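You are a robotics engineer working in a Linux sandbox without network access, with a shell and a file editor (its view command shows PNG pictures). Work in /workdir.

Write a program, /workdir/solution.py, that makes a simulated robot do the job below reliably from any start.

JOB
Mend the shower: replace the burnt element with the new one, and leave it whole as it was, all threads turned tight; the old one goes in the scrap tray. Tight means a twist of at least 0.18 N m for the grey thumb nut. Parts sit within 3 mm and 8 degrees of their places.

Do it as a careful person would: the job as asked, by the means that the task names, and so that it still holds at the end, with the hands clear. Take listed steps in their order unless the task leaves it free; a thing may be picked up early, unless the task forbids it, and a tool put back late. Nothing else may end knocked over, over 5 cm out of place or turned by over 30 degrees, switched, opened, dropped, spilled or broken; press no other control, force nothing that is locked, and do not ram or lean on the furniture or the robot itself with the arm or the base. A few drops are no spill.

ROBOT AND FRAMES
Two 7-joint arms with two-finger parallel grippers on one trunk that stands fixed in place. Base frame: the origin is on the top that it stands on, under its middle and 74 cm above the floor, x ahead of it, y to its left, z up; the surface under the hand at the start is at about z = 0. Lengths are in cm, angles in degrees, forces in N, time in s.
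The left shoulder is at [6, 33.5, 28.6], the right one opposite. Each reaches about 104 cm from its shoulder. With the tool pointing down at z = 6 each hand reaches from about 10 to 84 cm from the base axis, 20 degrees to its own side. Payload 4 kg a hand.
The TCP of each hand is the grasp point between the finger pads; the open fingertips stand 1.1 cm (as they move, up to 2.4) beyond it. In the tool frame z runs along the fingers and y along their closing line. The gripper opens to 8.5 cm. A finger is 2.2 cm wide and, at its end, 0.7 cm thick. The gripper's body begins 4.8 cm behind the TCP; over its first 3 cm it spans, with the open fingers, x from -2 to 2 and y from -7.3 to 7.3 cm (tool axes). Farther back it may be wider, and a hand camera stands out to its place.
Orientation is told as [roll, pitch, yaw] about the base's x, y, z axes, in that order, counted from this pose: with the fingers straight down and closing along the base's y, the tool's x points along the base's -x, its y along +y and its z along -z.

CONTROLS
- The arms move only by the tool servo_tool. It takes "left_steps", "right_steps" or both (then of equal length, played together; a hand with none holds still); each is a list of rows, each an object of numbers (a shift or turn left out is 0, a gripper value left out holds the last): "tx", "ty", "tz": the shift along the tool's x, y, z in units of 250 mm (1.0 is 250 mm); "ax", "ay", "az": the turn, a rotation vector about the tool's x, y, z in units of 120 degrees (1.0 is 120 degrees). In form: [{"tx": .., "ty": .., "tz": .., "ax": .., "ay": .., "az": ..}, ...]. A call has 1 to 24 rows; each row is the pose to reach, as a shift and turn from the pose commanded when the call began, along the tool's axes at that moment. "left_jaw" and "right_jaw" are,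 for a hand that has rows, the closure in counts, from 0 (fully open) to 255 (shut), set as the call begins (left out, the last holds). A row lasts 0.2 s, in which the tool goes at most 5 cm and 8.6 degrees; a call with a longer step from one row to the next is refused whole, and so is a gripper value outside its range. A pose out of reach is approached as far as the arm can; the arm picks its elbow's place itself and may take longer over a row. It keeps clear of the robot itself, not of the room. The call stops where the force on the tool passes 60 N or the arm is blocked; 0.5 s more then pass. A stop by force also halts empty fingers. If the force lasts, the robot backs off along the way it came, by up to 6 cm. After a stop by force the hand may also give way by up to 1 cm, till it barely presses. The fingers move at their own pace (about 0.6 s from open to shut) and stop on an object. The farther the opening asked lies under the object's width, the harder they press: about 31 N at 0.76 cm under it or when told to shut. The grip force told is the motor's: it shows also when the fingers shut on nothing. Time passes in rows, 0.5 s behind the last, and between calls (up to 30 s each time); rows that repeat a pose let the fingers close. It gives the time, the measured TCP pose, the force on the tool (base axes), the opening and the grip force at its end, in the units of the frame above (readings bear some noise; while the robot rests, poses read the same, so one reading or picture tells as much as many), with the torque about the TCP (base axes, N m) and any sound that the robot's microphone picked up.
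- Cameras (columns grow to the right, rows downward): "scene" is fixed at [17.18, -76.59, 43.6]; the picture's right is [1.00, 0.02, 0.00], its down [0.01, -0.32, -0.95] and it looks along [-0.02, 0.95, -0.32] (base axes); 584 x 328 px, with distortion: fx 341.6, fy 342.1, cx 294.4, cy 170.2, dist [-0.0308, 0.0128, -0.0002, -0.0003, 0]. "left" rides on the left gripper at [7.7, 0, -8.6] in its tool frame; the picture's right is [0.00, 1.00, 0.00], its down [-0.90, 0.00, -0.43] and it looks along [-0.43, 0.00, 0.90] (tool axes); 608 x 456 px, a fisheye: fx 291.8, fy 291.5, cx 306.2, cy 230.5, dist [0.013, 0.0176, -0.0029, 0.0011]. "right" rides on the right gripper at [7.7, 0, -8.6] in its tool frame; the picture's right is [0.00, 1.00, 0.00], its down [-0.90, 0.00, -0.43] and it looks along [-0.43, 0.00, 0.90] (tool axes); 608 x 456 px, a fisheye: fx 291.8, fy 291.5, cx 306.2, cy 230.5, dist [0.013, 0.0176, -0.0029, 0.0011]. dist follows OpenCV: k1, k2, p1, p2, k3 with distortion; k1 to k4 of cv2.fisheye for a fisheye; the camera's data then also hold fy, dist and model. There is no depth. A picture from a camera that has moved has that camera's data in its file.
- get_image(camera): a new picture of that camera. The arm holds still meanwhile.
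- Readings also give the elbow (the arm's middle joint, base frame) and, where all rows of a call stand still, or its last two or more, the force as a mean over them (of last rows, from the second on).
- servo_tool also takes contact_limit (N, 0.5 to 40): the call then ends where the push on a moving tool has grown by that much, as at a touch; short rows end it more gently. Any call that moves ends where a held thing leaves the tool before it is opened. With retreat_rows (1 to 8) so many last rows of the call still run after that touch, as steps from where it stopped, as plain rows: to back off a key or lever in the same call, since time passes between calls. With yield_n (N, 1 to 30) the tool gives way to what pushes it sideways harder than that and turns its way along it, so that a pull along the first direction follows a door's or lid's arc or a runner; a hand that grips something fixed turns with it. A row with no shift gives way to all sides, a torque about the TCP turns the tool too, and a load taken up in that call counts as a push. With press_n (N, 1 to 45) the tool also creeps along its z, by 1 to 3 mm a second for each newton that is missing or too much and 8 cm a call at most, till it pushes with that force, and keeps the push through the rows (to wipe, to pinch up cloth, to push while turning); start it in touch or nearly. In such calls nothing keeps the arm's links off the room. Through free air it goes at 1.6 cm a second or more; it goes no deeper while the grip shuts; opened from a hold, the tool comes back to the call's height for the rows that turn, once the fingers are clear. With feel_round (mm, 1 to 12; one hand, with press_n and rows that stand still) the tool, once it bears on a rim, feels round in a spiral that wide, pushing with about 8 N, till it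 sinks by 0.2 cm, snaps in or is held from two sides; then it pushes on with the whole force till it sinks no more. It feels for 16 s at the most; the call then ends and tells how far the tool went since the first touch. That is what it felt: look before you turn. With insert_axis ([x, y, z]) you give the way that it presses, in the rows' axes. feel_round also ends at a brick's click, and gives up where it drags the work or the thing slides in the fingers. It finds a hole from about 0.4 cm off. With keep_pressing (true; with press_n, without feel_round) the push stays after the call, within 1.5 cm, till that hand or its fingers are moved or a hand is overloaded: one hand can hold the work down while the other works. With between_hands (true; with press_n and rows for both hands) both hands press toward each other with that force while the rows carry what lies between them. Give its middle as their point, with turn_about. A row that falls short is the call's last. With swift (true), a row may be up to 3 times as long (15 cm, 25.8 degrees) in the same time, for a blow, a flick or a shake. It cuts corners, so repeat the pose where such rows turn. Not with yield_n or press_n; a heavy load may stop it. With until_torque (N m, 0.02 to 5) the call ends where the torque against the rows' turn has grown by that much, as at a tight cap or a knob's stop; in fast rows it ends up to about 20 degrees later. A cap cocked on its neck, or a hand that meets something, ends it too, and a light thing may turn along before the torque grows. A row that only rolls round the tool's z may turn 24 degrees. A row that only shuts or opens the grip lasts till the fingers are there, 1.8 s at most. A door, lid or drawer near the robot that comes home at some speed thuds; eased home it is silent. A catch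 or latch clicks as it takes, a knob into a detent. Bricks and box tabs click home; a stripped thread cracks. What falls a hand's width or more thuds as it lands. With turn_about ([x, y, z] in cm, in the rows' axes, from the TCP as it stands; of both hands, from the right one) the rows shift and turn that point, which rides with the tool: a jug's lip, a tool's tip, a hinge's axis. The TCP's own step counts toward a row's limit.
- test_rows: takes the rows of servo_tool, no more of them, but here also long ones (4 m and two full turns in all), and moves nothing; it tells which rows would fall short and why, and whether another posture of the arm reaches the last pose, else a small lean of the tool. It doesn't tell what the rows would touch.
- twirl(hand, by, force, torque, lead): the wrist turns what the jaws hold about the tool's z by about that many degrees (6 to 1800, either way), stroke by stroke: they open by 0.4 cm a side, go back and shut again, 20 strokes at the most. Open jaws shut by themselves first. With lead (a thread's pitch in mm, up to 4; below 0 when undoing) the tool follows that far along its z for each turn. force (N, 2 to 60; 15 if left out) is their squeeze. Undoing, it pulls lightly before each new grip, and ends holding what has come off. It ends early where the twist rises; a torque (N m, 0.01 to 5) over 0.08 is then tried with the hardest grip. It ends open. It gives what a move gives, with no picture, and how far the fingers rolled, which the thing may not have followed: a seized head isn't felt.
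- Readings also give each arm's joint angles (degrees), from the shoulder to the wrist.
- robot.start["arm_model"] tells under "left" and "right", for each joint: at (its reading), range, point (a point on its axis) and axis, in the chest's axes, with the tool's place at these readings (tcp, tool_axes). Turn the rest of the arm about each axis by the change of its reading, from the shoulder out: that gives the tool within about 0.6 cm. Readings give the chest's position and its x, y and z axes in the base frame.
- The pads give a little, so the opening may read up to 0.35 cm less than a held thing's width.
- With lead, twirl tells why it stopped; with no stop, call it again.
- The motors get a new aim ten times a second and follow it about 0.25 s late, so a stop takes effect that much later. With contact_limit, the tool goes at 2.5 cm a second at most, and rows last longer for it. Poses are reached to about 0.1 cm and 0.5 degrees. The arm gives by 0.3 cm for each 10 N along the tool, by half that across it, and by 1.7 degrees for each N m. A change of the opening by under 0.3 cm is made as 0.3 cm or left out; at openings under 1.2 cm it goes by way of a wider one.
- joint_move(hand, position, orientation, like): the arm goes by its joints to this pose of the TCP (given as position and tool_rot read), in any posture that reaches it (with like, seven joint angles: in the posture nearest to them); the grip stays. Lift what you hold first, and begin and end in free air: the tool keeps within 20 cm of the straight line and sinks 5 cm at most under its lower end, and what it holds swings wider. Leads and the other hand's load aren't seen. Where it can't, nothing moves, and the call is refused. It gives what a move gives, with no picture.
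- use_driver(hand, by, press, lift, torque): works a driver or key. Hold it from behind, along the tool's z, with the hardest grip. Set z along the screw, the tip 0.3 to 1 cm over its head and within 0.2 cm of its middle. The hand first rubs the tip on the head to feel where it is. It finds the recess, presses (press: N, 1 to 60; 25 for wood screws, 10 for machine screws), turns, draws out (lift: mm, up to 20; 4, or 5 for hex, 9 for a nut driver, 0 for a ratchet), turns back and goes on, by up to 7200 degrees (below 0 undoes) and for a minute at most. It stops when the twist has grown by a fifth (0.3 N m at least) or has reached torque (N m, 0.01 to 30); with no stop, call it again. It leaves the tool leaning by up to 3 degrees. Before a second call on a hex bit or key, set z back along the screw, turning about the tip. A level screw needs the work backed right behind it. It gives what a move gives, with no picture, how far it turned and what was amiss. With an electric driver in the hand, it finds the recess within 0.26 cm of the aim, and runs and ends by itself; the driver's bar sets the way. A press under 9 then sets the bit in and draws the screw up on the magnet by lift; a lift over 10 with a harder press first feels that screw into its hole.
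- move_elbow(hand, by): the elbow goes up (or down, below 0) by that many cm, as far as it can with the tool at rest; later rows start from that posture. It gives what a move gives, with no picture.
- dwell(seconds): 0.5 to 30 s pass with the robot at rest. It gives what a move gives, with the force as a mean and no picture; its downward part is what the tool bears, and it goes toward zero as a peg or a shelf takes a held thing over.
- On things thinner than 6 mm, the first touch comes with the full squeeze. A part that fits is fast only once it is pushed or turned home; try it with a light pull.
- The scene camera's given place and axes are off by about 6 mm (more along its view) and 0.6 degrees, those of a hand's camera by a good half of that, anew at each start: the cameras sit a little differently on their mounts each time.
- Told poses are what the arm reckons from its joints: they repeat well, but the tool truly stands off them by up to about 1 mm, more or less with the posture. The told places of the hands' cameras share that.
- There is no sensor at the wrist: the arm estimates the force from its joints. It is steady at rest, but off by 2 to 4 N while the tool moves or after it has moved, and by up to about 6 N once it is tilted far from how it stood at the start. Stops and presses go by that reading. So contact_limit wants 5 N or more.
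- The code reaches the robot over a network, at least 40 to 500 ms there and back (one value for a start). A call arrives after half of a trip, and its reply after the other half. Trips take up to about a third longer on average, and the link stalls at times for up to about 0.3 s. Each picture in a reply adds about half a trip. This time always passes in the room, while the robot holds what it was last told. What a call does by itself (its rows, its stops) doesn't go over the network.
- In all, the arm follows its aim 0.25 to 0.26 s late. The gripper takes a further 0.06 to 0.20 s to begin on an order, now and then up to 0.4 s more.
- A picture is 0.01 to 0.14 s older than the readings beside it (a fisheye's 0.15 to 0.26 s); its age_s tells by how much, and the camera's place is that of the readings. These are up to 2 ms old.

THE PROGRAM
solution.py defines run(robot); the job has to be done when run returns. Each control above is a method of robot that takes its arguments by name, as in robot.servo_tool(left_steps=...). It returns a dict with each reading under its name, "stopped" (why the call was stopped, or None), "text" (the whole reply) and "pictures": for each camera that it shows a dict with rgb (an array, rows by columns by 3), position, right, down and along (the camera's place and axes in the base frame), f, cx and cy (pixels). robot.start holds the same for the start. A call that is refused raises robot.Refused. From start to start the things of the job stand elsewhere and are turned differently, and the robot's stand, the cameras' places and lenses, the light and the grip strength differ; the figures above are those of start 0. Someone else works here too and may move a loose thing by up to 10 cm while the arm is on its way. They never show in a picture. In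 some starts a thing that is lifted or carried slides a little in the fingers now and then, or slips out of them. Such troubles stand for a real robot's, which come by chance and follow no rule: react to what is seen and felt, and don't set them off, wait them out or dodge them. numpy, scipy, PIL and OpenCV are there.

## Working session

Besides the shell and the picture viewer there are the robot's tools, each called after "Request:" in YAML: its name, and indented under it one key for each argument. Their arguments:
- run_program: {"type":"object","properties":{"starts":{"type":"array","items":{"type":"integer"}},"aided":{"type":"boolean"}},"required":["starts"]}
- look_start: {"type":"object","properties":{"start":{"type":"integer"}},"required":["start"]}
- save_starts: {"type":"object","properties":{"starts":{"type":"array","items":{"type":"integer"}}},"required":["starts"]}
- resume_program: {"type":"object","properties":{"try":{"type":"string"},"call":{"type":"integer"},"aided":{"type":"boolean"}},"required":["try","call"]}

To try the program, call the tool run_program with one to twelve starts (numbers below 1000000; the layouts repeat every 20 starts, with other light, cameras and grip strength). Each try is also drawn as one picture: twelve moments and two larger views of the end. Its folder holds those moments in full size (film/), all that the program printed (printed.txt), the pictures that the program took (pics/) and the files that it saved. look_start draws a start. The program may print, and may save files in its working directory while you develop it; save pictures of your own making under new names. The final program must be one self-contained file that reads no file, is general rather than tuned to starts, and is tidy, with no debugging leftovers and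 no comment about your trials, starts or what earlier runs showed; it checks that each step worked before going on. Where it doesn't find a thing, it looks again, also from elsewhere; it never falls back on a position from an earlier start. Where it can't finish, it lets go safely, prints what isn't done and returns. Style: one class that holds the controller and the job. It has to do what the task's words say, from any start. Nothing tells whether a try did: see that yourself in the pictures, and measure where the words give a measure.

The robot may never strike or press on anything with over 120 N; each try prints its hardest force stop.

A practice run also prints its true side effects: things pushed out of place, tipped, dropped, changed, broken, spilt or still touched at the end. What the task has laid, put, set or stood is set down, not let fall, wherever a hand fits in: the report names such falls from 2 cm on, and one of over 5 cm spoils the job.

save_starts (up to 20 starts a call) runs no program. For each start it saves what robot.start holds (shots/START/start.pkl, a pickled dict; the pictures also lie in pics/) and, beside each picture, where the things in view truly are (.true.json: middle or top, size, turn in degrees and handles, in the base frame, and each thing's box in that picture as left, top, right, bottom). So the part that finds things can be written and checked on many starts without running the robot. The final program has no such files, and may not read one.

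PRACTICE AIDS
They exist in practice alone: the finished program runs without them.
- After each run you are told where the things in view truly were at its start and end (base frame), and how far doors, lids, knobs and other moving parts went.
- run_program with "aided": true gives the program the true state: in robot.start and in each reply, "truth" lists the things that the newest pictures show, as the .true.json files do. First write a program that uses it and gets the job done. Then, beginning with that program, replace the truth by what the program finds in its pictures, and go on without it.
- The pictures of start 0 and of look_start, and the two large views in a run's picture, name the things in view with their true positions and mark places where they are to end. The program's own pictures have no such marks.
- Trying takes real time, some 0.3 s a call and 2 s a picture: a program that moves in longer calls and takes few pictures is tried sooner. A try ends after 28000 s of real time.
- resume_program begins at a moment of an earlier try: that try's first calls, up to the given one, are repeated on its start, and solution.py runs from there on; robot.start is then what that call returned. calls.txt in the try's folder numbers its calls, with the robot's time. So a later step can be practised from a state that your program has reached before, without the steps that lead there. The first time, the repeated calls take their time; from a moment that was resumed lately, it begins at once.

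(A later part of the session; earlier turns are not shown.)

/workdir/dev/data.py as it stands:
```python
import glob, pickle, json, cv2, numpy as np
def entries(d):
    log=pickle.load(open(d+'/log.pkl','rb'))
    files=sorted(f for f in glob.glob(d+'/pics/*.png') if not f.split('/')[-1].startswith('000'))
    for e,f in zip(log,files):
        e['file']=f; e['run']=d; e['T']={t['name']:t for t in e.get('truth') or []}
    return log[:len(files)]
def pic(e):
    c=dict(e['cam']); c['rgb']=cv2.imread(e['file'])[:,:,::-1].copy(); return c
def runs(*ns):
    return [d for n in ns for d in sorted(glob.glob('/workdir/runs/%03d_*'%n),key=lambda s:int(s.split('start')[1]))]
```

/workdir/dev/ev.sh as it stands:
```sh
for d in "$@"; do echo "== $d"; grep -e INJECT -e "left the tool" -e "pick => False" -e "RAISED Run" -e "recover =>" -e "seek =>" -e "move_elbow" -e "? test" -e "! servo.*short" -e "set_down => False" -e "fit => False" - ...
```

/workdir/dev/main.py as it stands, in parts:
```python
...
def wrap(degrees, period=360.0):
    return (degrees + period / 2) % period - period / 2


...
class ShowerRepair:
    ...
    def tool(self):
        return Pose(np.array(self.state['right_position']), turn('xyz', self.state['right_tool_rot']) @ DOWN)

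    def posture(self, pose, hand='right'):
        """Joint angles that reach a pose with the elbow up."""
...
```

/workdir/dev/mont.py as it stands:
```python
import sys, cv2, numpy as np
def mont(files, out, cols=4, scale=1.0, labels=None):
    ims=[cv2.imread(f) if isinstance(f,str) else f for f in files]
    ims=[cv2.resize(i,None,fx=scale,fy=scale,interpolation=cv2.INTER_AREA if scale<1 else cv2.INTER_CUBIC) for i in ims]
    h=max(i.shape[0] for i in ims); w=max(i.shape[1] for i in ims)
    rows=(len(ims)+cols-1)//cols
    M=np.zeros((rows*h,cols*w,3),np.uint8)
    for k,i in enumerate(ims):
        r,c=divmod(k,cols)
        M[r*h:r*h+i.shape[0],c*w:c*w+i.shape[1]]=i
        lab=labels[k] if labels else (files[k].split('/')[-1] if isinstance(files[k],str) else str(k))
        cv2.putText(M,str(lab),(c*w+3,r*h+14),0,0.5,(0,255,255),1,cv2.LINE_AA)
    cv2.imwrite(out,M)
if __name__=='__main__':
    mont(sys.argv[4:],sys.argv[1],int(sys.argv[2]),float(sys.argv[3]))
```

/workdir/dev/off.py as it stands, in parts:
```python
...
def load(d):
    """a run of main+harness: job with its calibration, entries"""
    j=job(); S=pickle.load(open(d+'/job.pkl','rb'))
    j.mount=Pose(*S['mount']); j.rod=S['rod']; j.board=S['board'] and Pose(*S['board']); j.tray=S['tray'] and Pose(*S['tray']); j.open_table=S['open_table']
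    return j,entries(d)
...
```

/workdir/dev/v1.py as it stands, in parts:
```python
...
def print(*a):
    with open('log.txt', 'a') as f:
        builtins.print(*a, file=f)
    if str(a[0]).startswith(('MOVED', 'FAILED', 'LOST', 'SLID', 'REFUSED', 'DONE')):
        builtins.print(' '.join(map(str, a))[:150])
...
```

Request:
run_program:
  starts: [74,75,77,78,79,80,82,83,84,85]
  aided: true

```text
start 74: the program ran to its end; ended at 1162 s after 716 calls; force stops 0; side effects: none; picture: runs/022_start74/film.png
truly, at the start (base frame, cm): shower rose middle [26.5, -5.0, 12.4], turned -90.0 degrees; new element middle [30.7, 10.9, 2.2], turned -15.0 degrees; grey thumb nut middle [26.5, -5.0, 16.5], turned -90.0 degrees; scrap top [25.1, -31.3, 0.4], turned -126.0 degrees; leaflet middle [59.2, -4.8, 13.3], turned -93.0 degrees; scrap tray middle [25.1, -31.3, 1.5], turned -126.0 degrees
truly, at the end (base frame, cm): shower rose middle [26.5, -5.0, 12.4], turned -90.0 degrees; new element middle [26.5, -5.0, 10.0], turned 30.0 degrees; grey thumb nut middle [26.5, -5.0, 16.5], turned 5.0 degrees; burnt element middle [25.0, -31.5, 2.6], turned 100.0 degrees; scrap top [25.1, -31.4, 0.4], turned -126.0 degrees; leaflet middle [59.2, -4.8, 13.3], turned -93.0 degrees; scrap tray middle [25.1, -31.4, 1.5], turned -126.0 degrees
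The shower is mended.

start 75: the program ran to its end; ended at 314 s after 147 calls; force stops 0; side effects: none; picture: runs/022_start75/film.png
truly, at the start (base frame, cm): shower rose middle [21.5, 0.0, 12.4], turned -90.0 degrees; new element middle [24.1, 17.2, 2.2], turned -165.0 degrees; grey thumb nut middle [21.5, 0.0, 16.5], turned -90.0 degrees; scrap top [19.7, -19.7, 0.4], turned -66.0 degrees; leaflet middle [48.6, -1.1, 13.3], turned -75.0 degrees
truly, at the end (base frame, cm): shower rose middle [21.5, 0.0, 12.4], turned -91.0 degrees; new element middle [24.1, 17.2, 2.2], turned -165.0 degrees; grey thumb nut middle [23.0, -4.2, 15.2], turned 153.0 degrees; scrap top [19.7, -19.7, 0.4], turned -66.0 degrees; scrap tray middle [19.7, -19.7, 1.5], turned -66.0 degrees; leaflet middle [48.6, -1.1, 13.3], turned -75.0 degrees
Stopped, as row 1 steps farther than a row can; nothing moved. Not done: take off the thumb nut; take off the rose; take off the chamber; put the burnt element in the scrap tray; find the contacts; fit the new element; fit the chamber; fit the sealing ring; fit the rose; fit the thumb nut.
The hand is not clear, as the arm does not reach a pose that it needs.

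start 77: the program ran to its end; ended at 1341 s after 927 calls; force stops 0; side effects: none; picture: runs/022_start77/film.png
truly, at the start (base frame, cm): shower rose middle [26.5, 10.0, 12.4], turned -90.0 degrees; new element middle [30.9, 31.9, 2.2], turned 89.0 degrees; grey thumb nut middle [26.5, 10.0, 16.5], turned -90.0 degrees; scrap top [24.6, -10.7, 0.4], turned -62.0 degrees; leaflet middle [47.3, 6.7, 13.3], turned -86.0 degrees; scrap tray middle [24.6, -10.7, 1.5], turned -62.0 degrees
truly, at the end (base frame, cm): blue heating chamber middle [22.5, 26.5, 3.1], turned -76.0 degrees; red sealing ring middle [22.4, 26.6, 5.9], turned -71.0 degrees; shower rose middle [39.1, -38.0, 3.2], turned -170.0 degrees; new element middle [35.2, -24.4, 1.9], turned 30.0 degrees; grey thumb nut middle [9.0, 16.0, 1.0], turned 55.0 degrees; burnt element middle [24.8, -10.8, 2.6], turned -110.0 degrees; scrap top [24.6, -10.7, 0.4], turned -62.0 degrees; scrap tray middle [24.6, -10.7, 1.5], turned -62.0 degrees
Stopped, as the new element cannot be taken up. Not done: fit the new element; fit the chamber; fit the sealing ring; fit the rose; fit the thumb nut.

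start 78: the program ran to its end; ended at 874 s after 442 calls; force stops 0; side effects: none; picture: runs/022_start78/film.png
truly, at the start (base frame, cm): shower rose middle [21.5, 10.0, 12.4], turned -90.0 degrees; new element middle [12.3, 24.1, 2.2], turned 127.0 degrees; grey thumb nut middle [21.5, 10.0, 16.5], turned -90.0 degrees; scrap top [28.4, -14.7, 0.4], turned -91.0 degrees; leaflet middle [49.5, 0.4, 13.3], turned -98.0 degrees
truly, at the end (base frame, cm): shower rose middle [21.5, 10.0, 12.4], turned -91.0 degrees; new element middle [21.5, 10.0, 10.0], turned -90.0 degrees; grey thumb nut middle [21.5, 10.0, 16.5], turned 74.0 degrees; burnt element middle [28.7, -14.8, 2.6], turned 5.0 degrees; scrap top [28.4, -14.7, 0.4], turned -91.0 degrees; leaflet middle [49.5, 0.4, 13.3], turned -98.0 degrees; scrap tray middle [28.4, -14.7, 1.5], turned -91.0 degrees
The shower is mended.

start 79: the program ran to its end; ended at 376 s after 230 calls; force stops 0; side effects: none; picture: runs/022_start79/film.png
truly, at the start (base frame, cm): shower rose middle [26.5, 0.0, 12.4], turned -90.0 degrees; new element middle [22.9, 21.9, 2.2], turned -142.0 degrees; grey thumb nut middle [26.5, 0.0, 16.5], turned -90.0 degrees; scrap top [23.2, -25.6, 0.4], turned -53.0 degrees; leaflet middle [57.9, 9.3, 13.3], turned -90.0 degrees; scrap tray middle [23.2, -25.6, 1.5], turned -53.0 degrees
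truly, at the end (base frame, cm): shower rose middle [26.5, 0.0, 12.4], turned -90.0 degrees; new element middle [22.9, 21.9, 2.2], turned -142.0 degrees; grey thumb nut middle [28.4, -3.3, 15.2], turned -116.0 degrees; scrap top [23.2, -25.6, 0.4], turned -53.0 degrees; scrap tray middle [23.2, -25.6, 1.5], turned -53.0 degrees; leaflet middle [57.9, 9.3, 13.3], turned -90.0 degrees
Stopped, as row 1 steps farther than a row can; nothing moved. Not done: take off the thumb nut; take off the rose; take off the chamber; put the burnt element in the scrap tray; find the contacts; fit the new element; fit the chamber; fit the sealing ring; fit the rose; fit the thumb nut.
The hand is not clear, as the arm does not reach a pose that it needs.

start 80: the program ran to its end; ended at 673 s after 397 calls; force stops 0; side effects: yd element burnt was dropped, not set down; picture: runs/022_start80/film.png
truly, at the start (base frame, cm): shower rose middle [21.5, 10.0, 12.4], turned -90.0 degrees; new element middle [19.8, 27.4, 2.2], turned 166.0 degrees; grey thumb nut middle [21.5, 10.0, 16.5], turned -90.0 degrees; scrap top [16.6, -15.6, 0.4], turned -66.0 degrees; leaflet middle [50.2, 6.9, 13.3], turned -74.0 degrees; scrap tray middle [16.6, -15.6, 1.5], turned -66.0 degrees
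truly, at the end (base frame, cm): blue heating chamber middle [51.0, -39.5, 3.1], turned 112.0 degrees; red sealing ring middle [51.1, -39.6, 5.9], turned 114.0 degrees; shower rose middle [39.0, -27.5, 3.2], turned -145.0 degrees; new element middle [21.5, 14.2, 10.2], turned 151.0 degrees; grey thumb nut middle [30.0, -8.0, 1.0], turned -29.0 degrees; burnt element middle [16.3, -16.4, 2.6], turned 176.0 degrees; scrap top [16.1, -16.5, 0.4], turned -60.0 degrees
Stopped, as the new element is nowhere to be seen. Not done: fit the new element; fit the chamber; fit the sealing ring; fit the rose; fit the thumb nut.

start 82: the program ran to its end; ended at 396 s after 496 calls; force stops 0; side effects: none; picture: runs/022_start82/film.png
truly, at the start (base frame, cm): shower rose middle [21.5, 5.0, 12.4], turned -90.0 degrees; new element middle [23.4, 24.6, 2.2], turned 102.0 degrees; grey thumb nut middle [21.5, 5.0, 16.5], turned -90.0 degrees; scrap top [25.2, -13.7, 0.4], turned -99.0 degrees; leaflet middle [44.4, 10.7, 13.3], turned -90.0 degrees; scrap tray middle [25.2, -13.7, 1.5], turned -99.0 degrees
truly, at the end (base frame, cm): shower rose middle [21.5, 5.0, 12.4], turned -90.0 degrees; new element middle [23.4, 24.6, 2.2], turned 102.0 degrees; grey thumb nut middle [25.8, -48.2, 1.0], turned 174.0 degrees; scrap top [25.2, -13.7, 0.4], turned -99.0 degrees; scrap tray middle [25.2, -13.7, 1.5], turned -99.0 degrees
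Stopped, as row 1 steps farther than a row can; nothing moved. Not done: take off the thumb nut; take off the rose; take off the chamber; put the burnt element in the scrap tray; find the contacts; fit the new element; fit the chamber; fit the sealing ring; fit the rose; fit the thumb nut.

start 83: the program ran to its end; ended at 320 s after 180 calls; force stops 0; side effects: none; picture: runs/022_start83/film.png
truly, at the start (base frame, cm): shower rose middle [21.5, 0.0, 12.4], turned -90.0 degrees; new element middle [25.8, 15.0, 2.2], turned -30.0 degrees; grey thumb nut middle [21.5, 0.0, 16.5], turned -90.0 degrees; scrap top [19.1, -22.3, 0.4], turned -73.0 degrees; leaflet middle [46.8, -0.8, 13.3], turned -81.0 degrees; scrap tray middle [19.1, -22.3, 1.5], turned -73.0 degrees
truly, at the end (base frame, cm): shower rose middle [21.5, 0.0, 12.4], turned -90.0 degrees; new element middle [25.8, 15.0, 2.2], turned -30.0 degrees; grey thumb nut middle [31.1, -23.9, 1.0], turned -70.0 degrees; scrap top [19.1, -22.3, 0.4], turned -73.0 degrees; scrap tray middle [19.1, -22.3, 1.5], turned -73.0 degrees; leaflet middle [46.8, -0.8, 13.3], turned -81.0 degrees
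Stopped, as row 1 steps farther than a row can; nothing moved. Not done: take off the thumb nut; take off the rose; take off the chamber; put the burnt element in the scrap tray; find the contacts; fit the new element; fit the chamber; fit the sealing ring; fit the rose; fit the thumb nut.
The hand is not clear, as the arm does not reach a pose that it needs.

start 84: the program ran to its end; ended at 672 s after 333 calls; force stops 0; side effects: none; picture: runs/022_start84/film.png
truly, at the start (base frame, cm): shower rose middle [21.5, 0.0, 12.4], turned -90.0 degrees; new element middle [15.5, 24.9, 2.2], turned -33.0 degrees; grey thumb nut middle [21.5, 0.0, 16.5], turned -90.0 degrees; scrap top [10.5, -16.7, 0.4], turned -119.0 degrees; leaflet middle [50.1, -6.2, 13.3], turned -72.0 degrees; scrap tray middle [10.5, -16.7, 1.5], turned -119.0 degrees
truly, at the end (base frame, cm): blue heating chamber middle [21.0, 16.1, 3.1], turned -74.0 degrees; red sealing ring middle [20.9, 16.1, 5.9], turned -75.0 degrees; shower rose middle [39.0, -39.5, 3.2], turned -170.0 degrees; new element middle [15.5, 24.9, 2.2], turned -33.0 degrees; grey thumb nut middle [28.5, 23.6, 1.0], turned 26.0 degrees; burnt element middle [8.8, 16.0, 1.8], turned -90.0 degrees; scrap top [10.6, -16.9, 0.4], turned -119.0 degrees
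Stopped, as the arm does not reach a pose that it needs. Not done: put the burnt element in the scrap tray; find the contacts; fit the new element; fit the chamber; fit the sealing ring; fit the rose; fit the thumb nut.

start 85: the program ran to its end; ended at 356 s after 241 calls; force stops 0; side effects: none; picture: runs/022_start85/film.png
truly, at the start (base frame, cm): shower rose middle [26.5, 0.0, 12.4], turned -90.0 degrees; new element middle [25.9, 17.7, 2.2], turned -24.0 degrees; grey thumb nut middle [26.5, 0.0, 16.5], turned -90.0 degrees; scrap top [30.1, -22.6, 0.4], turned -95.0 degrees; leaflet middle [57.9, -2.6, 13.3], turned -71.0 degrees; scrap tray middle [30.1, -22.6, 1.5], turned -95.0 degrees
truly, at the end (base frame, cm): shower rose middle [26.5, 0.0, 12.4], turned -90.0 degrees; new element middle [25.9, 17.7, 2.2], turned -24.0 degrees; grey thumb nut middle [37.6, -23.4, 1.0], turned -151.0 degrees; scrap top [30.1, -22.6, 0.4], turned -95.0 degrees; scrap tray middle [30.1, -22.6, 1.5], turned -95.0 degrees; leaflet middle [57.9, -2.6, 13.3], turned -71.0 degrees
Stopped, as row 1 steps farther than a row can; nothing moved. Not done: take off the thumb nut; take off the rose; take off the chamber; put the burnt element in the scrap tray; find the contacts; fit the new element; fit the chamber; fit the sealing ring; fit the rose; fit the thumb nut.
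The hand is not clear, as the arm does not reach a pose that it needs.
```

```bash
cd /workdir; for n in 75 82 83; do echo == $n; sed -n '/INJECTED/,$p' runs/022_start$n/log.txt | grep -v -e "^left_" -e '^$' | cut -c1-260 | awk '/\? test/{if(++c>6)next} {print}' | tail -32; done
```

```text
== 75
 137  11  291.6     INJECTED DROP thumb nut P([21.29 -0.13 21.94] yaw 139 up -1.00)
 139  11  304.6    set_down RAISED InterruptedError()
 139  11  304.6   park RAISED InterruptedError()
 141  11  307.8     ! servo_tool {} -> None None (25.01,-7.75,34.33) gap 7.01 F (1.70,-1.40,0.10) J7 175.60 clock: 307.8
 142  11  308.6     ! servo_tool {} -> None None (24.87,-7.75,34.62) gap 7.01 F (2.20,-1.20,-0.80) J7 175.50 clock: 308.6
 143  11  309.4     ! move_elbow {'hand': 'right', 'by': 25} -> None None (24.87,-7.75,34.61) gap 7.01 F (2.20,-1.20,-0.90) J7 175.50 
 144  11  310.2     ! servo_tool {} -> None None (24.75,-7.79,34.96) gap 7.01 F (2.50,-0.90,-0.90) J7 175.20 clock: 310.2
 145  11  311.1     ! move_elbow {'hand': 'right', 'by': 25} -> None None (24.76,-7.78,34.94) gap 7.01 F (2.40,-1.00,-0.90) J7 175.20 
 146  11  311.9     ! servo_tool {} -> None None (24.76,-7.77,35.06) gap 7.01 F (1.30,-1.40,-0.50) J7 175.20 clock: 311.9
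 147  11  313.7  withdraw RAISED RuntimeError('the arm does not reach a pose that it needs')
 147  11  313.7  end
== 82
 492  11  389.7     INJECTED DROP thumb nut P([ 28.72 -21.76  16.7 ] yaw 82 up -1.00)
 493  11  390.9       ! servo_tool {'right_jaw': 132} -> None thud (31.19,-31.18,14.94) gap 4.08 F (-0.40,2.30,-0.70) J7 147.50 
 494  11  392.0    set_down RAISED InterruptedError()
 494  11  392.0   park RAISED InterruptedError()
 496  11  395.4  withdraw => None 
 496  11  395.4  end
== 83
 170  11  307.9     INJECTED DROP thumb nut P([ 28.95 -20.32  17.69] yaw 102 up -1.00)
 171  11  309.1       ! servo_tool {'right_jaw': 132} -> None thud (32.22,-30.11,15.55) gap 4.12 F (0.40,-0.90,0.40) J7 164.70 
 172  11  310.2    set_down RAISED InterruptedError()
 172  11  310.2   park RAISED InterruptedError()
 174  11  313.3     ! servo_tool {} -> None None (32.11,-29.90,34.17) gap 6.99 F (1.20,-0.80,-0.60) J7 175.30 clock: 313.3
lef
 175  11  314.1     ! servo_tool {} -> None None (32.11,-29.89,34.37) gap 6.99 F (0.30,0.20,0.00) J7 175.30 clock: 314.1
le
 176  11  314.9     ! move_elbow {'hand': 'right', 'by': 25} -> None None (32.11,-29.89,34.36) gap 6.99 F (0.50,0.30,0.00) J7 175.30 
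 177  11  315.9     ! servo_tool {} -> None None (32.02,-29.77,34.55) gap 6.99 F (0.60,0.00,-0.20) J7 175.20 clock: 315.9
le
 178  11  316.7     ! move_elbow {'hand': 'right', 'by': 25} -> None None (32.02,-29.77,34.54) gap 6.99 F (0.70,0.10,-0.10) J7 175.20 
 179  11  317.7     ! servo_tool {} -> None None (31.92,-29.74,34.73) gap 6.99 F (-0.10,0.50,-0.20) J7 175.20 clock: 317.7
le
 180  11  320.4  withdraw RAISED RuntimeError('the arm does not reach a pose that it needs')
 180  11  320.4  end
```

```bash
cd /workdir && for n in 75 82; do echo == $n; grep -v -e "^left_" -e '^$' runs/022_start$n/log.txt | sed -n '/unscrew =>/,/INJECTED/p' | cut -c1-330 | awk '/\? test/{if(++c>8)next} {print}' | head -22; done; grep -c "? test" runs/022*/log.txt; grep -h "? test" runs/022*/log.txt | sed -e 's/.*(row [0-9]*: //' -e 's/;.*//' | sed -e 's/.*every row.*/ok/' | sort | uniq -c | sort -rn
```

```text
== 75
  55  11  286.9   unscrew => None 
  55  11  286.9   take_hold P([21.51  0.01 17.05] yaw -0 up 1.00) => None hold [-0.08  0.01  2.6 ] err [0.01 0.01 0.15] true yaw -150.0 tilt 0
  57  11  290.3     ! servo_tool {} -> None None (21.40,-0.13,20.73) gap 3.26 F (1.30,-0.80,0.50) J7 175.30 clock: 290.3
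  58  11  290.3  take_off RAISED Refused('row 1 steps farther than a row can; nothing moved')
  58  11  290.3  withdraw
  59  11  291.6   park thumb nut
  59  11  291.6    set_down [46] (0.00) 1.80
  60  11  291.6       ? test 3 right hand would fall short: row 1, 2, 3 (row 1: joint 6, 7 at its end (1 is at the shoulder); short by 39.4 cm and 40.0 degrees; another posture of the arm reaches the last pose)
  61  11  291.6       ? test 7 right hand would fall short: row 1, 2, 3, 4, 5, 6, 7 (row 1: joint 6, 7 at its end (1 is at the shoulder); short by 8.1 cm and 0.0 degrees; another posture of the arm reaches the last pose)
  62  11  291.6       ? test 3 right hand would fall short: row 1, 2, 3 (row 1: joint 6, 7 at its end (1 is at the shoulder); short by 39.4 cm and 25.0 degrees; another posture of the arm reaches the last pose)
  63  11  291.6       ? test 7 right hand would fall short: row 1, 2, 3, 4, 5, 6, 7 (row 1: joint 6, 7 at its end (1 is at the shoulder); short by 8.1 cm and 0.0 degrees; another posture of the arm reaches the last pose)
  64  11  291.6       ? test 5 right hand would fall short: row 1, 2, 3, 4, 5 (row 1: joint 6, 7 at its end (1 is at the shoulder); short by 0.9 cm and 0.0 degrees; another posture of the arm reaches the last pose)
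  65  11  291.6       ? test 7 right hand would fall short: row 1, 2, 3, 4, 5, 6, 7 (row 1: joint 6, 7 at its end (1 is at the shoulder); short by 8.1 cm and 0.0 degrees; another posture of the arm reaches the last pose)
  66  11  291.6       ? test 3 right hand would fall short: row 1, 2, 3 (row 1: joint 6, 7 at its end (1 is at the shoulder); short by 38.2 cm and 10.0 degrees; another posture of the arm reaches the last pose)
  67  11  291.6       ? test 6 right hand would fall short: row 1, 2, 3, 4, 5, 6 (row 1: joint 6, 7 at its end (1 is at the shoulder); short by 8.1 cm and 0.0 degrees; another posture of the arm reaches the last pose)
 136  11  291.6     choose -15.98 P([ 38.97 -36.57   2.6 ] yaw 60 up -1.00) room 8.6 J7 -114
 137  11  291.6     INJECTED DROP thumb nut P([21.29 -0.13 21.94] yaw 139 up -1.00)
== 82
  57  11  291.1   unscrew => None 
  57  11  291.1   take_hold P([21.46  5.06 17.16] yaw -0 up 1.00) => None hold [-0.01 -0.    2.6 ] err [-0.04  0.06  0.26] true yaw -147.0 tilt 0
  59  11  294.5     ! servo_tool {} -> None None (21.37,5.01,20.86) gap 3.28 F (-0.50,1.20,-0.80) J7 175.30 clock: 294.5
  60  11  294.5  take_off RAISED Refused('row 1 steps farther than a row can; nothing moved')
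  60  11  294.5  withdraw
  61  11  295.8   park thumb nut
  61  11  295.8    set_down [48] (0.00) 1.80
  62  11  295.8       ? test 4 right hand would fall short: row 1, 2, 3, 4 (row 1: joint 6, 7 at its end (1 is at the shoulder); short by 38.3 cm and 24.0 degrees; another posture of the arm reaches the last pose)
  63  11  295.8       ? test 7 right hand would fall short: row 1, 2, 3, 4, 5, 6, 7 (row 1: joint 6, 7 at its end (1 is at the shoulder); short by 7.9 cm and 0.0 degrees; another posture of the arm reaches the last pose)
  64  11  295.8       ? test 3 right hand would fall short: row 1, 2, 3 (row 1: joint 6, 7 at its end (1 is at the shoulder); short by 32.5 cm and 10.0 degrees; another posture of the arm reaches the last pose)
  65  11  295.8       ? test 7 right hand would fall short: row 1, 2, 3, 4, 5, 6, 7 (row 1: joint 6, 7 at its end (1 is at the shoulder); short by 7.9 cm and 0.0 degrees; another posture of the arm reaches the last pose)
  66  11  295.8       ? test 5 right hand would fall short: row 2, 3, 4, 5 (row 2: joint 6, 7 at its end (1 is at the shoulder); short by 39.5 cm and 36.0 degrees; another posture of the arm reaches the last pose)
  67  11  295.8       ? test 7 right hand would fall short: row 1, 2, 3, 4, 5, 6, 7 (row 1: joint 6, 7 at its end (1 is at the shoulder); short by 7.9 cm and 0.0 degrees; another posture of the arm reaches the last pose)
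  68  11  295.8       ? test 3 right hand would fall short: row 1, 2, 3 (row 1: joint 6, 7 at its end (1 is at the shoulder); short by 23.8 cm and 0.0 degrees; another posture of the arm reaches the last pose)
  69  11  295.8       ? test 7 right hand would fall short: row 1, 2, 3, 4, 5, 6, 7 (row 1: joint 6, 7 at its end (1 is at the shoulder); short by 7.9 cm and 0.0 degrees; another posture of the arm reaches the last pose)
 490  11  295.8     choose -13.73 P([ 35.99 -48.51   2.61] yaw 30 up -1.00) room 4.4 J7 -123
 492  11  389.7     INJECTED DROP thumb nut P([ 28.72 -21.76  16.7 ] yaw 82 up -1.00)
runs/022_start74/log.txt:7
runs/022_start75/log.txt:77
runs/022_start77/log.txt:5
runs/022_start78/log.txt:5
runs/022_start79/log.txt:159
runs/022_start80/log.txt:1
runs/022_start82/log.txt:429
runs/022_start83/log.txt:109
runs/022_start84/log.txt:15
runs/022_start85/log.txt:171
    949 joint 6, 7 at its end (1 is at the shoulder)
     10 the arm would meet the other arm
     10 ok
      4 the arm would meet the robot's body
      4 joint 4 at its end (1 is at the shoulder)
      1 joint 6 at its end (1 is at the shoulder)
```

```bash
cd /workdir/dev && grep -h "come off" ../runs/02[12]*/log.txt | sed -e 's/.*None (/(/' | cut -c1-100 | head -30; python3 - <<'P'
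from off import *
for d in runs(18,21,22):
    j,E=load(d)
    dev=[]
    for e in E:
        j.state=e['state']; q=e['state']['right_joint angles']; m=j.posture(j.tool())
        dev.append((wrap(m[6]-q[6]),q[2],q[6],e['tag']))
    k=[x for x in dev if 'take_off thumb' in x[3]][:1]
    w=max(dev,key=lambda x:abs(x[0]))
    print(d[-11:],[(round(a),b,c) for a,b,c,_ in k],'worst',round(w[0]),w[1:])
P
```

```text
(26.52,-4.98,19.95) gap 3.36 F (-0.10,0.40,-1.60) J7 168.40 
(21.52,0.00,19.58) gap 3.26 F (1.50,-0.50,1.30) J7 166.00 
(21.52,5.04,19.56) gap 3.27 F (0.20,-1.70,0.00) J7 169.20 
(26.50,9.99,19.64) gap 3.29 F (-0.40,0.90,0.70) J7 172.40 
(21.55,10.03,19.51) gap 3.27 F (1.40,0.00,-0.70) J7 169.80 
(26.56,-0.10,19.60) gap 3.39 F (-1.10,-0.60,-2.50) J7 169.70 
(21.48,9.97,19.73) gap 3.28 F (1.60,1.70,-1.60) J7 170.00 
(21.60,5.00,19.61) gap 3.28 F (-1.50,-0.40,0.90) J7 170.70 
(26.51,-5.06,19.53) gap 3.28 F (1.00,-0.10,-1.00) J7 70.00 
(21.54,-0.06,19.65) gap 3.26 F (0.70,-1.30,0.50) J7 166.60 
(26.42,9.94,19.73) gap 3.29 F (0.50,0.80,1.10) J7 172.30 
(21.51,10.02,19.63) gap 3.27 F (0.80,0.00,-1.30) J7 170.20 
(26.54,0.03,19.74) gap 3.39 F (1.10,-1.60,-0.90) J7 168.60 
(21.55,10.11,19.52) gap 3.28 F (-0.90,-0.30,-2.10) J7 169.90 
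(21.47,5.04,19.76) gap 3.28 F (0.50,1.40,-0.90) J7 171.00 
(21.44,-0.08,19.57) gap 3.28 F (0.80,-0.50,1.20) J7 166.60 
(21.52,0.05,19.68) gap 3.28 F (-1.90,-0.60,-1.50) J7 166.90 
(26.51,-0.04,19.56) gap 3.38 F (-0.10,0.50,-3.00) J7 168.80 
018_start42 [(34, -67.0, 95.8)] worst 34 (-72.1, 18.7, 'fit new element/thread_on new element/check_hold')
018_start43 [(29, -65.8, 100.6)] worst -36 (38.9, 35.1, 'fetch rose/pick rose')
018_start44 [(31, -67.6, 99.1)] worst -38 (41.2, 33.9, 'fetch rose/pick rose')
018_start45 [(30, -63.5, 100.2)] worst 30 (-63.5, 100.2, 'take_off thumb nut/check_hold')
018_start46 [(9, -30.2, -9.8)] worst -35 (31.2, 31.3, 'fetch chamber/pick chamber')
018_start47 [(32, -68.6, 98.4)] worst 32 (-68.6, 98.4, 'take_off thumb nut/check_hold')
018_start48 [(32, -64.3, 98.5)] worst -36 (39.6, 42.7, 'fetch rose/pick rose')
018_start49 [(30, -62.1, 99.9)] worst 30 (-62.1, 99.9, 'take_off thumb nut/check_hold')
018_start50 [(30, -66.7, 99.9)] worst 30 (-66.7, 99.9, 'take_off thumb nut/check_hold')
018_start51 [(1, -51.6, 128.9)] worst -63 (-66.1, -62.1, 'survey')
018_start52 [(31, -62.6, 99.3)] worst 31 (-62.6, 99.3, 'take_off thumb nut/check_hold')
018_start53 [(25, -50.5, 94.6)] worst 25 (-50.5, 94.6, 'take_off thumb nut/check_hold')
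021_start74 [(27, -65.5, 102.7)] worst 30 (-50.2, 50.5, 'recover thumb nut/seek thumb nut/look_round')
021_start75 [(30, -66.7, 99.0)] worst 80 (-44.9, 55.9, 'fetch thumb nut/pick thumb nut')
021_start76 [(32, -65.1, 97.5)] worst -73 (38.7, -46.0, 'fetch thumb nut/pick thumb nut')
021_start77 [(24, -48.3, 96.6)] worst 27 (-45.5, 52.4, 'recover thumb nut/seek thumb nut/look_round')
021_start78 [(24, -50.2, 95.6)] worst 24 (-50.2, 95.6, 'take_off thumb nut/check_hold')
021_start79 [(30, -63.5, 100.2)] worst 32 (-56.8, 47.7, 'recover chamber/seek chamber/look_round')
021_start80 [(25, -51.2, 94.4)] worst 25 (-51.2, 94.4, 'take_off thumb nut/check_hold')
021_start81 [(31, -62.7, 99.9)] worst 31 (-62.7, 99.9, 'take_off thumb nut/check_hold')
022_start74 [(9, -29.8, -9.5)] worst -44 (50.6, -45.5, 'fetch thumb nut/pick thumb nut/close_on thumb nut')
022_start75 [] worst 15 (-41.1, -14.9, 'survey')
022_start77 [(24, -48.1, 96.7)] worst -70 (63.4, -7.0, 'fetch new element/pick new element/close_on new element')
022_start78 [(25, -51.2, 95.5)] worst 25 (-51.2, 95.5, 'take_off thumb nut/check_hold')
022_start79 [] worst 13 (-38.6, 112.6, 'survey')
022_start80 [(25, -51.6, 95.1)] worst 51 (-90.3, 29.0, 'recover new element/seek new element/look_round')
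022_start82 [] worst 16 (-43.0, 109.4, 'survey')
022_start83 [] worst 13 (-37.6, -12.8, 'survey')
022_start84 [(32, -69.2, 98.4)] worst 32 (-69.2, 98.4, 'take_off thumb nut/check_hold')
022_start85 [] worst 13 (-39.3, 112.5, 'survey')
```

```bash
cd /workdir && dev/ev.sh runs/022_start{74,78,80,84} | grep -v "? test"; echo; sed -n '/INJECTED DROP new/,$p' runs/022_start77/log.txt | grep -e "seek =>" -e "choose.*-30" -e "choose.*up -0.5" -e "close_on" -e take_hold -e "lower" -e "pick =>" -e "set_down =>" -e INJ | cut -c1-190 | head -50
```

```text
== runs/022_start74
 61 12 277.8 INJECTED DROP thumb nut P([17.96 14.44 11.12] yaw -105 up -1.00)
 80 15 296.2 seek => None P([18.49 14.24 0. ] yaw -0 up 1.00)err [-0.01 -0.06 0. ] true yaw -149.0 tilt 0
 80 15 296.2 recover => None 
 172 28 398.1 INJECTED DROP burnt element P([ 26.14 -11.62 24. ] yaw -158 up -1.00)
 206 34 430.9 seek => None P([ 24.83 -21.26 0. ] yaw -0 up 1.00)err [-0.07 -0.06 0. ] true yaw 159.0 tilt 180
 206 34 430.9 recover => None 
 270 47 493.9 seek => None P([30.77 10.94 0. ] yaw 15 up 1.00)err [0.07 0.04 0. ] true yaw -15.0 tilt 0
 291 51 513.0 INJECTED DROP new element P([30.75 10.94 13.16] yaw -120 up -1.00)
 310 54 531.1 seek => None P([30.45 10.78 0. ] yaw 15 up 1.00)err [ 0.05 -0.02 0. ] true yaw -15.0 tilt 0
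 310 54 531.1 recover => None 
 372 66 596.2 INJECTED DROP chamber P([ 35.03 -27.47 20.97] yaw -173 up -1.00)
 407 72 631.1 seek => None P([ 34.8 -24.14 0. ] yaw -0 up 1.00)err [ 0. -0.04 0. ] true yaw -134.0 tilt 0
 407 72 631.1 recover => None 
 501 89 725.8 INJECTED DROP thumb nut P([26.01 -4.02 21.65] yaw -38 up -1.00)
 539 96 764.5 seek => None P([25.01 -1.23 16.1 ] yaw -180 up -1.00)err [ 0.01 -0.03 -0. ] true yaw 120.0 tilt 180
 539 96 764.5 recover => None 
 580 102 812.0 seek => None P([ 51.94 -44.82 1.7 ] yaw -103 up -0.00)err [-0.35 0.11 0.05] true yaw -179.0 tilt 90
== runs/022_start78
 67 13 307.2 INJECTED DROP thumb nut P([23.96 27.97 6.78] yaw -105 up -1.00)
 86 16 325.4 seek => None P([24.01 29.03 0. ] yaw -0 up 1.00)err [-0.09 0.13 0. ] true yaw 4.0 tilt 0
 86 16 325.4 recover => None 
 228 38 472.8 seek => None P([12.28 24.09 0. ] yaw 37 up 1.00)err [-0.02 -0.01 0. ] true yaw 127.0 tilt 0
 373 63 621.9 INJECTED DROP thumb nut P([23.94 28.06 7.18] yaw -105 up -1.00)
 392 66 640.4 seek => None P([24.91 27.33 0. ] yaw -0 up 1.00)err [-0.09 0.03 0. ] true yaw -4.0 tilt 0
 392 66 640.4 recover => None 
== runs/022_start80
 70 13 312.1 INJECTED DROP thumb nut P([29.92 -8. 5.2 ] yaw -135 up -1.00)
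 89 16 331.3 seek => None P([28.87 -8.36 0. ] yaw -0 up 1.00)err [-0.03 0.24 0. ] true yaw -29.0 tilt 0
 89 16 331.3 recover => None 
 160 26 408.2 INJECTED DROP chamber P([32.81 -8.87 25.34] yaw -142 up -1.00)
 196 32 445.0 seek => None P([ 34.65 -12.34 0. ] yaw -0 up 1.00)err [-0.05 -0.04 0. ] true yaw -128.0 tilt 0
 196 32 445.0 recover => None 
 243 39 500.7 INJECTED DROP burnt element P([ 16.72 -15.65 24. ] yaw 158 up -1.00)
 262 42 517.4 seek => None P([ 16.85 -15.61 0.4 ] yaw -0 up 1.00)err [ 0.05 -0.01 0. ] true yaw 170.0 tilt 0
 262 42 517.4 recover => None 
 281 46 535.8 seek => None P([19.82 27.4 0. ] yaw -44 up 1.00)err [0.02 0. 0. ] true yaw 166.0 tilt 0
 303 50 558.2 INJECTED DROP new element P([20.81 17.21 23.22] yaw -160 up -1.00)
 351 60 611.1 seek => None P([ 18.85 -12.79 2.3 ] yaw 120 up 0.00)err [ -3.75 -25.08 -7.95] true yaw 151.0 tilt 43
 351 60 611.1 recover => None 
 360 60 622.7 pick => False 
 396 69 670.9 seek RAISED RuntimeError('the new element is nowhere to be seen')
 396 69 670.9 fetch RAISED RuntimeError('the new element is nowhere to be seen')
== runs/022_start84
 65 12 324.5 INJECTED DROP thumb nut P([25.04 11.78 21.48] yaw -45 up -1.00)
 100 18 369.6 seek => None P([25.08 11.79 0. ] yaw -0 up 1.00)err [ 0.08 -0.01 0. ] true yaw 56.0 tilt 0
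 100 18 369.6 recover => None 
 170 28 466.8 INJECTED DROP chamber P([21.17 11.16 24.06] yaw -108 up -1.00)
 188 31 488.6 seek => None P([19.51 15.94 0. ] yaw -0 up 1.00)err [ 0.01 -0.06 0. ] true yaw -75.0 tilt 0
 188 31 488.6 recover => None 
 234 38 549.3 INJECTED DROP burnt element P([ 12.02 -14.41 24.01] yaw -174 up -1.00)
 267 44 588.8 seek => None P([ 2.91 -10.39 1.9 ] yaw -2 up 0.00)err [0.01 0.03 0.05] true yaw -91.0 tilt 90
 267 44 588.8 recover => None 
 286 46 612.1 ! move_elbow {'hand': 'right', 'by': 25} -> None None (4.37,-11.93,10.38) gap 3.67 F (0.50,-0.30,-0.30) J7 17.90 
 288 46 614.3 ! move_elbow {'hand': 'right', 'by': 25} -> None None (4.36,-11.93,10.38) gap 3.67 F (0.50,-0.30,-0.30) J7 17.80 
 290 46 617.5 look_round RAISED RuntimeError('the arm does not reach a pose that it needs')
 290 46 617.5 scrap RAISED RuntimeError('the arm does not reach a pose that it needs')
 331 50 667.4 seek => None P([ 6.64 16.14 1.9 ] yaw -2 up 0.00)err [0.03 0.06 0.05] true yaw -90.0 tilt 90

 289  48  573.7    INJECTED DROP new element P([29.34 27.24 27.92] yaw -87 up -1.00)
 362  60  672.9   seek => None P([39.39 41.9   1.9 ] yaw 48 up 0.00)err [ 0.17 -0.06  0.  ] true yaw 145.0 tilt 90
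 380  61  701.0     take_hold P([39.39 41.9   1.9 ] yaw 48 up 0.00) => None hold [-1.97  0.02  0.13] err [ 0.07  0.04 -0.  ] true yaw 138.0 tilt 90
 380  61  701.0    close_on P([40.6  43.24  2.79] yaw -132 up -0.91) => True 
 383  62  703.7   pick => True 
 392  63  720.9     lower 6 => True z 2.85 foot 1.93
 408  65  739.9       choose 2.75 P([ 46.71 -30.49  15.92] yaw -88 up -1.00) room 3.0 J7 88
 412  66  745.1     seek => None P([ 45.3 -26.5   1.9] yaw 74 up 0.00)err [ 0.01  0.12 -0.05] true yaw 165.0 tilt 90
 412  66  745.1    set_down => True 
 423  66  764.0    close_on P([ 45.91 -24.38   2.55] yaw 74 up -1.00) => False 
 424  66  765.7   pick => False 
 435  68  774.7     choose 2.75 P([ 46.14 -30.38  15.9 ] yaw -88 up -1.00) room 3.5 J7 88
 457  72  801.7   seek => None P([ 38.63 -27.05   1.9 ] yaw 147 up 0.00)err [-0.01  0.04  0.  ] true yaw -124.0 tilt 90
 468  73  818.7     take_hold P([ 38.96 -26.55   1.9 ] yaw 147 up 0.00) => None hold [3.24 0.01 0.69] err [0.01 0.05 0.  ] true yaw -124.0 tilt 90
 468  73  818.7    close_on P([ 36.19 -24.75   2.55] yaw 147 up -1.00) => True 
 471  74  821.4   pick => True 
 478  75  829.2     lower 6 => True z 2.53 foot 1.84
 497  78  848.5     seek => None P([ 39.07 -24.69   1.9 ] yaw 120 up 0.00)err [-0.03  0.01  0.  ] true yaw -151.0 tilt 90
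 497  78  848.5    set_down => True 
 507  79  863.7     take_hold P([ 39.07 -24.69   1.9 ] yaw 120 up 0.00) => None hold [2.19 0.05 0.67] err [-0.03  0.01  0.  ] true yaw -150.0 tilt 90
 507  79  863.7    close_on P([ 37.97 -22.79   2.55] yaw 120 up -1.00) => True 
 510  80  866.4   pick => True 
 517  81  873.8     lower 6 => True z 2.57 foot 1.90
 536  84  893.4     seek => None P([ 38.36 -25.12   1.9 ] yaw 120 up 0.00)err [ 0.06 -0.01  0.  ] true yaw -150.0 tilt 90
 536  84  893.4    set_down => True 
 545  85  907.4     take_hold P([ 38.36 -25.12   1.9 ] yaw 120 up 0.00) => None hold [2.23 0.01 0.66] err [ 0.06 -0.01 -0.  ] true yaw -150.0 tilt 90
 545  85  907.4    close_on P([ 37.26 -23.21   2.55] yaw 120 up -1.00) => True 
 548  86  910.1   pick => True 
 555  87  917.5     lower 6 => True z 2.57 foot 1.93
 574  90  936.7     seek => None P([ 39.52 -24.38   1.9 ] yaw 120 up 0.00)err [ 0.02  0.03 -0.05] true yaw 30.0 tilt 90
 574  90  936.7    set_down => True 
 584  91  951.7     take_hold P([ 39.52 -24.38   1.9 ] yaw 120 up 0.00) => None hold [2.21 0.08 0.63] err [-0.08  0.03 -0.05] true yaw 22.0 tilt 91
 584  91  951.7    close_on P([ 38.42 -22.47   2.55] yaw 120 up -1.00) => True 
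 587  92  954.4   pick => True 
 594  93  961.7     lower 6 => True z 2.53 foot 1.91
 613  96  980.7     seek => None P([ 40.74 -23.62   1.9 ] yaw 118 up 0.00)err [0.01 0.03 0.  ] true yaw 30.0 tilt 90
 613  96  980.7    set_down => True 
 623  97  995.6     take_hold P([ 40.74 -23.62   1.9 ] yaw 118 up 0.00) => None hold [1.13 0.01 0.75] err [0.01 0.03 0.  ] true yaw 29.0 tilt 90
 623  97  995.6    close_on P([ 40.23 -22.64   2.55] yaw 118 up -1.00) => True 
 626  98  998.3   pick => True 
 633  99 1005.6     lower 6 => True z 2.66 foot 1.90
 652 102 1025.2     seek => None P([ 38.01 -25.19   1.9 ] yaw 120 up 0.00)err [-0.09  0.02  0.  ] true yaw 31.0 tilt 90
 652 102 1025.2    set_down => True 
 662 103 1040.4     take_hold P([ 38.01 -25.19   1.9 ] yaw 120 up 0.00) => None hold [2.24 0.02 0.69] err [-0.09  0.02  0.05] true yaw 31.0 tilt 90
 662 103 1040.4    close_on P([ 36.91 -23.28   2.55] yaw 120 up -1.00) => True 
 665 104 1043.0   pick => True 
 672 105 1050.4     lower 6 => True z 2.57 foot 1.86
 691 108 1069.8     seek => None P([ 39.04 -24.67   1.9 ] yaw 120 up 0.00)err [ 0.04  0.03 -0.05] true yaw 30.0 tilt 90
 691 108 1069.8    set_down => True 
 701 109 1085.2     take_hold P([ 39.04 -24.67   1.9 ] yaw 120 up 0.00) => None hold [ 2.19 -0.03  0.67] err [0.04 0.03 0.  ] true yaw 30.0 tilt 90
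```

```bash
cd /workdir && sed -n '/INJECTED DROP burnt/,$p' runs/022_start84/log.txt | grep -v -e "^left_" -e '^$' -e "^le" -e fit_face| cut -c1-250 | tail -50
```

```text
 279  46  604.0  fetch => None 
 279  46  604.0  scrap burnt element
 279  46  604.0   look_round [ 10.32 -16.92   4.  ]
 280  46  604.0    choose 2.38 P([ 10.32 -16.92  23.  ] yaw 175 up -1.00) room 3.5 J7 -80
 281  46  604.0      ? test 4 right hand would fall short: row 4 (row 4: the arm would meet the robot's body; short by 0.6 cm and 70.0 degrees; another posture of the arm reaches the last pose)
 282  46  604.0      ? test 6 right hand would fall short: row 2, 3, 4, 5, 6 (row 2: the arm would meet the robot's body; short by 16.1 cm and 52.0 degrees; another posture of the arm reaches the last pose)
 284  46  609.3      ! servo_tool {} -> None None (4.37,-11.92,10.40) gap 3.67 F (-0.10,0.00,-0.90) J7 7.50 clock: 609.3
l
 285  46  610.3      ! servo_tool {} -> None None (4.36,-11.92,10.38) gap 3.67 F (-0.10,0.10,-0.90) J7 7.50 clock: 610.3
 286  46  612.1      ! move_elbow {'hand': 'right', 'by': 25} -> None None (4.37,-11.93,10.38) gap 3.67 F (0.50,-0.30,-0.30) J7 17.90 
 287  46  613.2      ! servo_tool {} -> None None (4.36,-11.93,10.38) gap 3.67 F (0.60,-0.30,-0.30) J7 17.80 clock: 613.2
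l
 288  46  614.3      ! move_elbow {'hand': 'right', 'by': 25} -> None None (4.36,-11.93,10.38) gap 3.67 F (0.50,-0.30,-0.30) J7 17.80 
 289  46  615.4      ! servo_tool {} -> None None (4.36,-11.93,10.38) gap 3.67 F (0.40,-0.30,-0.30) J7 17.80 clock: 615.4
 290  46  617.5   look_round RAISED RuntimeError('the arm does not reach a pose that it needs')
 290  46  617.5  scrap RAISED RuntimeError('the arm does not reach a pose that it needs')
 290  46  617.5  withdraw
 291  46  619.5   park burnt element
 291  46  619.5    set_down [28] (-24) 1.80
 292  46  619.5       ? test 4 right hand would fall short: row 2, 3, 4 (row 2: the arm would meet the robot's body; short by 22.5 cm and 1.0 degrees; another posture of the arm reaches the last pose)
 293  46  619.5     choose -14.69 P([ 8.34 16.04  3.24] yaw -0 up -0.91) room 3.7 J7 53
 294  46  619.5       ? test 2 right hand would fall short: row 1, 2 (row 1: the arm would meet the robot's body; short by 26.2 cm and 2.0 degrees; another posture of the arm reaches the last pose)
 300  47  631.4     check_hold => None hold [ 1.95 -0.04  0.6 ] P([ 6.85 15.91  5.85] yaw 0 up 0.00)err [0.25 0.01 0.4 ] true yaw -91.0 tilt 87
 302  47  635.8        ! servo_tool {'contact_limit': 6} -> stopped in row 9 (right hand): the force on the tool changed by as much as was asked; the commanded pose now lies on the row's line, as far along as the tool got None (8.34,16.07,3.65) gap 3
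 302  47  635.8     lower 6 => True z 3.65 foot 2.31
 304  47  639.0     seek burnt element
 304  47  639.0      look_round [ 9.   16.04  1.9 ]
 305  47  639.0         ? test 4 right hand would fall short: row 2, 3, 4 (row 2: the arm would meet the other arm; short by 6.9 cm and 76.0 degrees; another posture of the arm reaches the last pose)
 306  47  639.0         ? test 5 right hand would fall short: row 3, 4 (row 3: joint 6, 7 at its end (1 is at the shoulder); short by 0.1 cm and 31.0 degrees; another posture of the arm reaches the last pose)
 307  47  639.0         ? test 4 right hand would fall short: row 2, 3, 4 (row 2: the arm would meet the other arm; short by 7.0 cm and 73.0 degrees; another posture of the arm reaches the last pose)
 308  47  639.0         ? test 5 right hand would fall short: row 3, 4 (row 3: joint 6, 7 at its end (1 is at the shoulder); short by 0.1 cm and 40.0 degrees; another posture of the arm reaches the last pose)
 309  47  639.0         ? test 4 right hand would fall short: row 1, 2, 3, 4 (row 1: the arm would meet the other arm; short by 0.7 cm and 8.0 degrees; another posture of the arm reaches the last pose)
 310  47  639.0         ? test 5 right hand would fall short: row 3, 4, 5 (row 3: joint 6, 7 at its end (1 is at the shoulder); short by 0.1 cm and 21.0 degrees; another posture of the arm reaches the last pose)
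 311  47  639.0         ? test 4 right hand would fall short: row 2, 3, 4 (row 2: the arm would meet the other arm; short by 9.0 cm and 76.0 degrees; another posture of the arm reaches the last pose)
 312  47  639.0         ? test 5 right hand would fall short: row 3, 4 (row 3: joint 6, 7 at its end (1 is at the shoulder); short by 0.1 cm and 31.0 degrees; another posture of the arm reaches the last pose)
 313  47  639.0         ? test 4 right hand would fall short: row 2, 3, 4 (row 2: the arm would meet the other arm; short by 7.7 cm and 75.0 degrees; another posture of the arm reaches the last pose)
 314  47  639.0       choose 2.75 P([ 9.   16.04 15.9 ] yaw -153 up -1.00) room 4.2 J7 -60
 315  47  639.0         ? test 3 right hand would fall short: row 2, 3 (row 2: the arm would meet the other arm; short by 2.7 cm and 74.0 degrees; another posture of the arm reaches the last pose)
 322  48  655.6       choose 2.75 P([ 8.64 10.05 15.9 ] yaw -93 up -1.00) room 5.7 J7 -0
 327  49  661.3       choose 1.75 P([ 9.   16.04 15.9 ] yaw -13 up -1.00) room 4.5 J7 80
 331  50  667.4      look_round => (view,view,view) 
 331  50  667.4      search dark => (0.55,P([ 8.83 16.09  0.  ] yaw 0 up 1.00)) 
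 331  50  667.4       search dark => (0.55,P([ 8.83 16.09  0.  ] yaw 0 up 1.00)) 
 331  50  667.4       search dark => (0.74,P([ 6.64 16.14  1.9 ] yaw -2 up 0.00)) 
 331  50  667.4      which_way_up burnt element => P([ 6.64 16.14  1.9 ] yaw -2 up 0.00) 
 331  50  667.4     seek => None P([ 6.64 16.14  1.9 ] yaw -2 up 0.00)err [0.03 0.06 0.05] true yaw -90.0 tilt 90
 331  50  667.4    set_down => True 
 331  50  667.4   park => True 
 333  50  672.0  withdraw => None 
 333  50  672.0  end
```

```bash
cd /workdir/dev && python3 - <<'P'
from off import *
ims=[]
j,E=load('/workdir/runs/022_start80')
for e in E[50:54]: ims.append(cv2.imread(e['file'])[20:320,150:460])
j,E=load('/workdir/runs/022_start77')
for e in E[57:61]: ims.append(cv2.imread(e['file'])[20:320,150:460])
for e in E[65:69]: ims.append(cv2.imread(e['file'])[20:320,150:460])
mont(ims,'/tmp/a.png',4,1.1)
P
sed -n '/^ 412 /,/^ 424 /p' ../runs/022_start77/log.txt | cut -c1-330
```

```text
 412  66  745.1      look_round => (view,view,view) 
 412  66  745.1      search plain => (0.42,P([ 45.72 -25.11   0.  ] yaw 75 up 1.00)) 
 412  66  745.1       search plain => (0.43,P([ 46.12 -23.92   0.  ] yaw 75 up 1.00)) 
 412  66  745.1       search plain => (0.68,P([ 45.3 -26.5   1.9] yaw 74 up 0.00)) 
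 412  66  745.1       fit_face new element => (1.19,P([ 46.67 -24.59   0.  ] yaw 75 up 1.00)) 
 412  66  745.1       fit_face new element => (1.28,P([ 45.46 -24.56   0.  ] yaw 75 up 1.00)) 
 412  66  745.1       fit_face new element => (1.36,P([ 45.47 -23.96   0.  ] yaw 75 up 1.00)) 
 412  66  745.1      which_way_up new element => P([ 45.3 -26.5   1.9] yaw 74 up 0.00) 
 412  66  745.1     seek => None P([ 45.3 -26.5   1.9] yaw 74 up 0.00)err [ 0.01  0.12 -0.05] true yaw 165.0 tilt 90
 412  66  745.1    set_down => True 
 412  66  745.1   park => True 
 412  66  745.1   pick new element False
 413  66  745.1    choose 4.20 P([ 45.91 -24.38   2.55] yaw 74 up -1.00) 0 room 3.5 J7 -118
 423  66  764.0    close_on P([ 45.91 -24.38   2.55] yaw 74 up -1.00) => False 
 424  66  765.7   pick => False 
```

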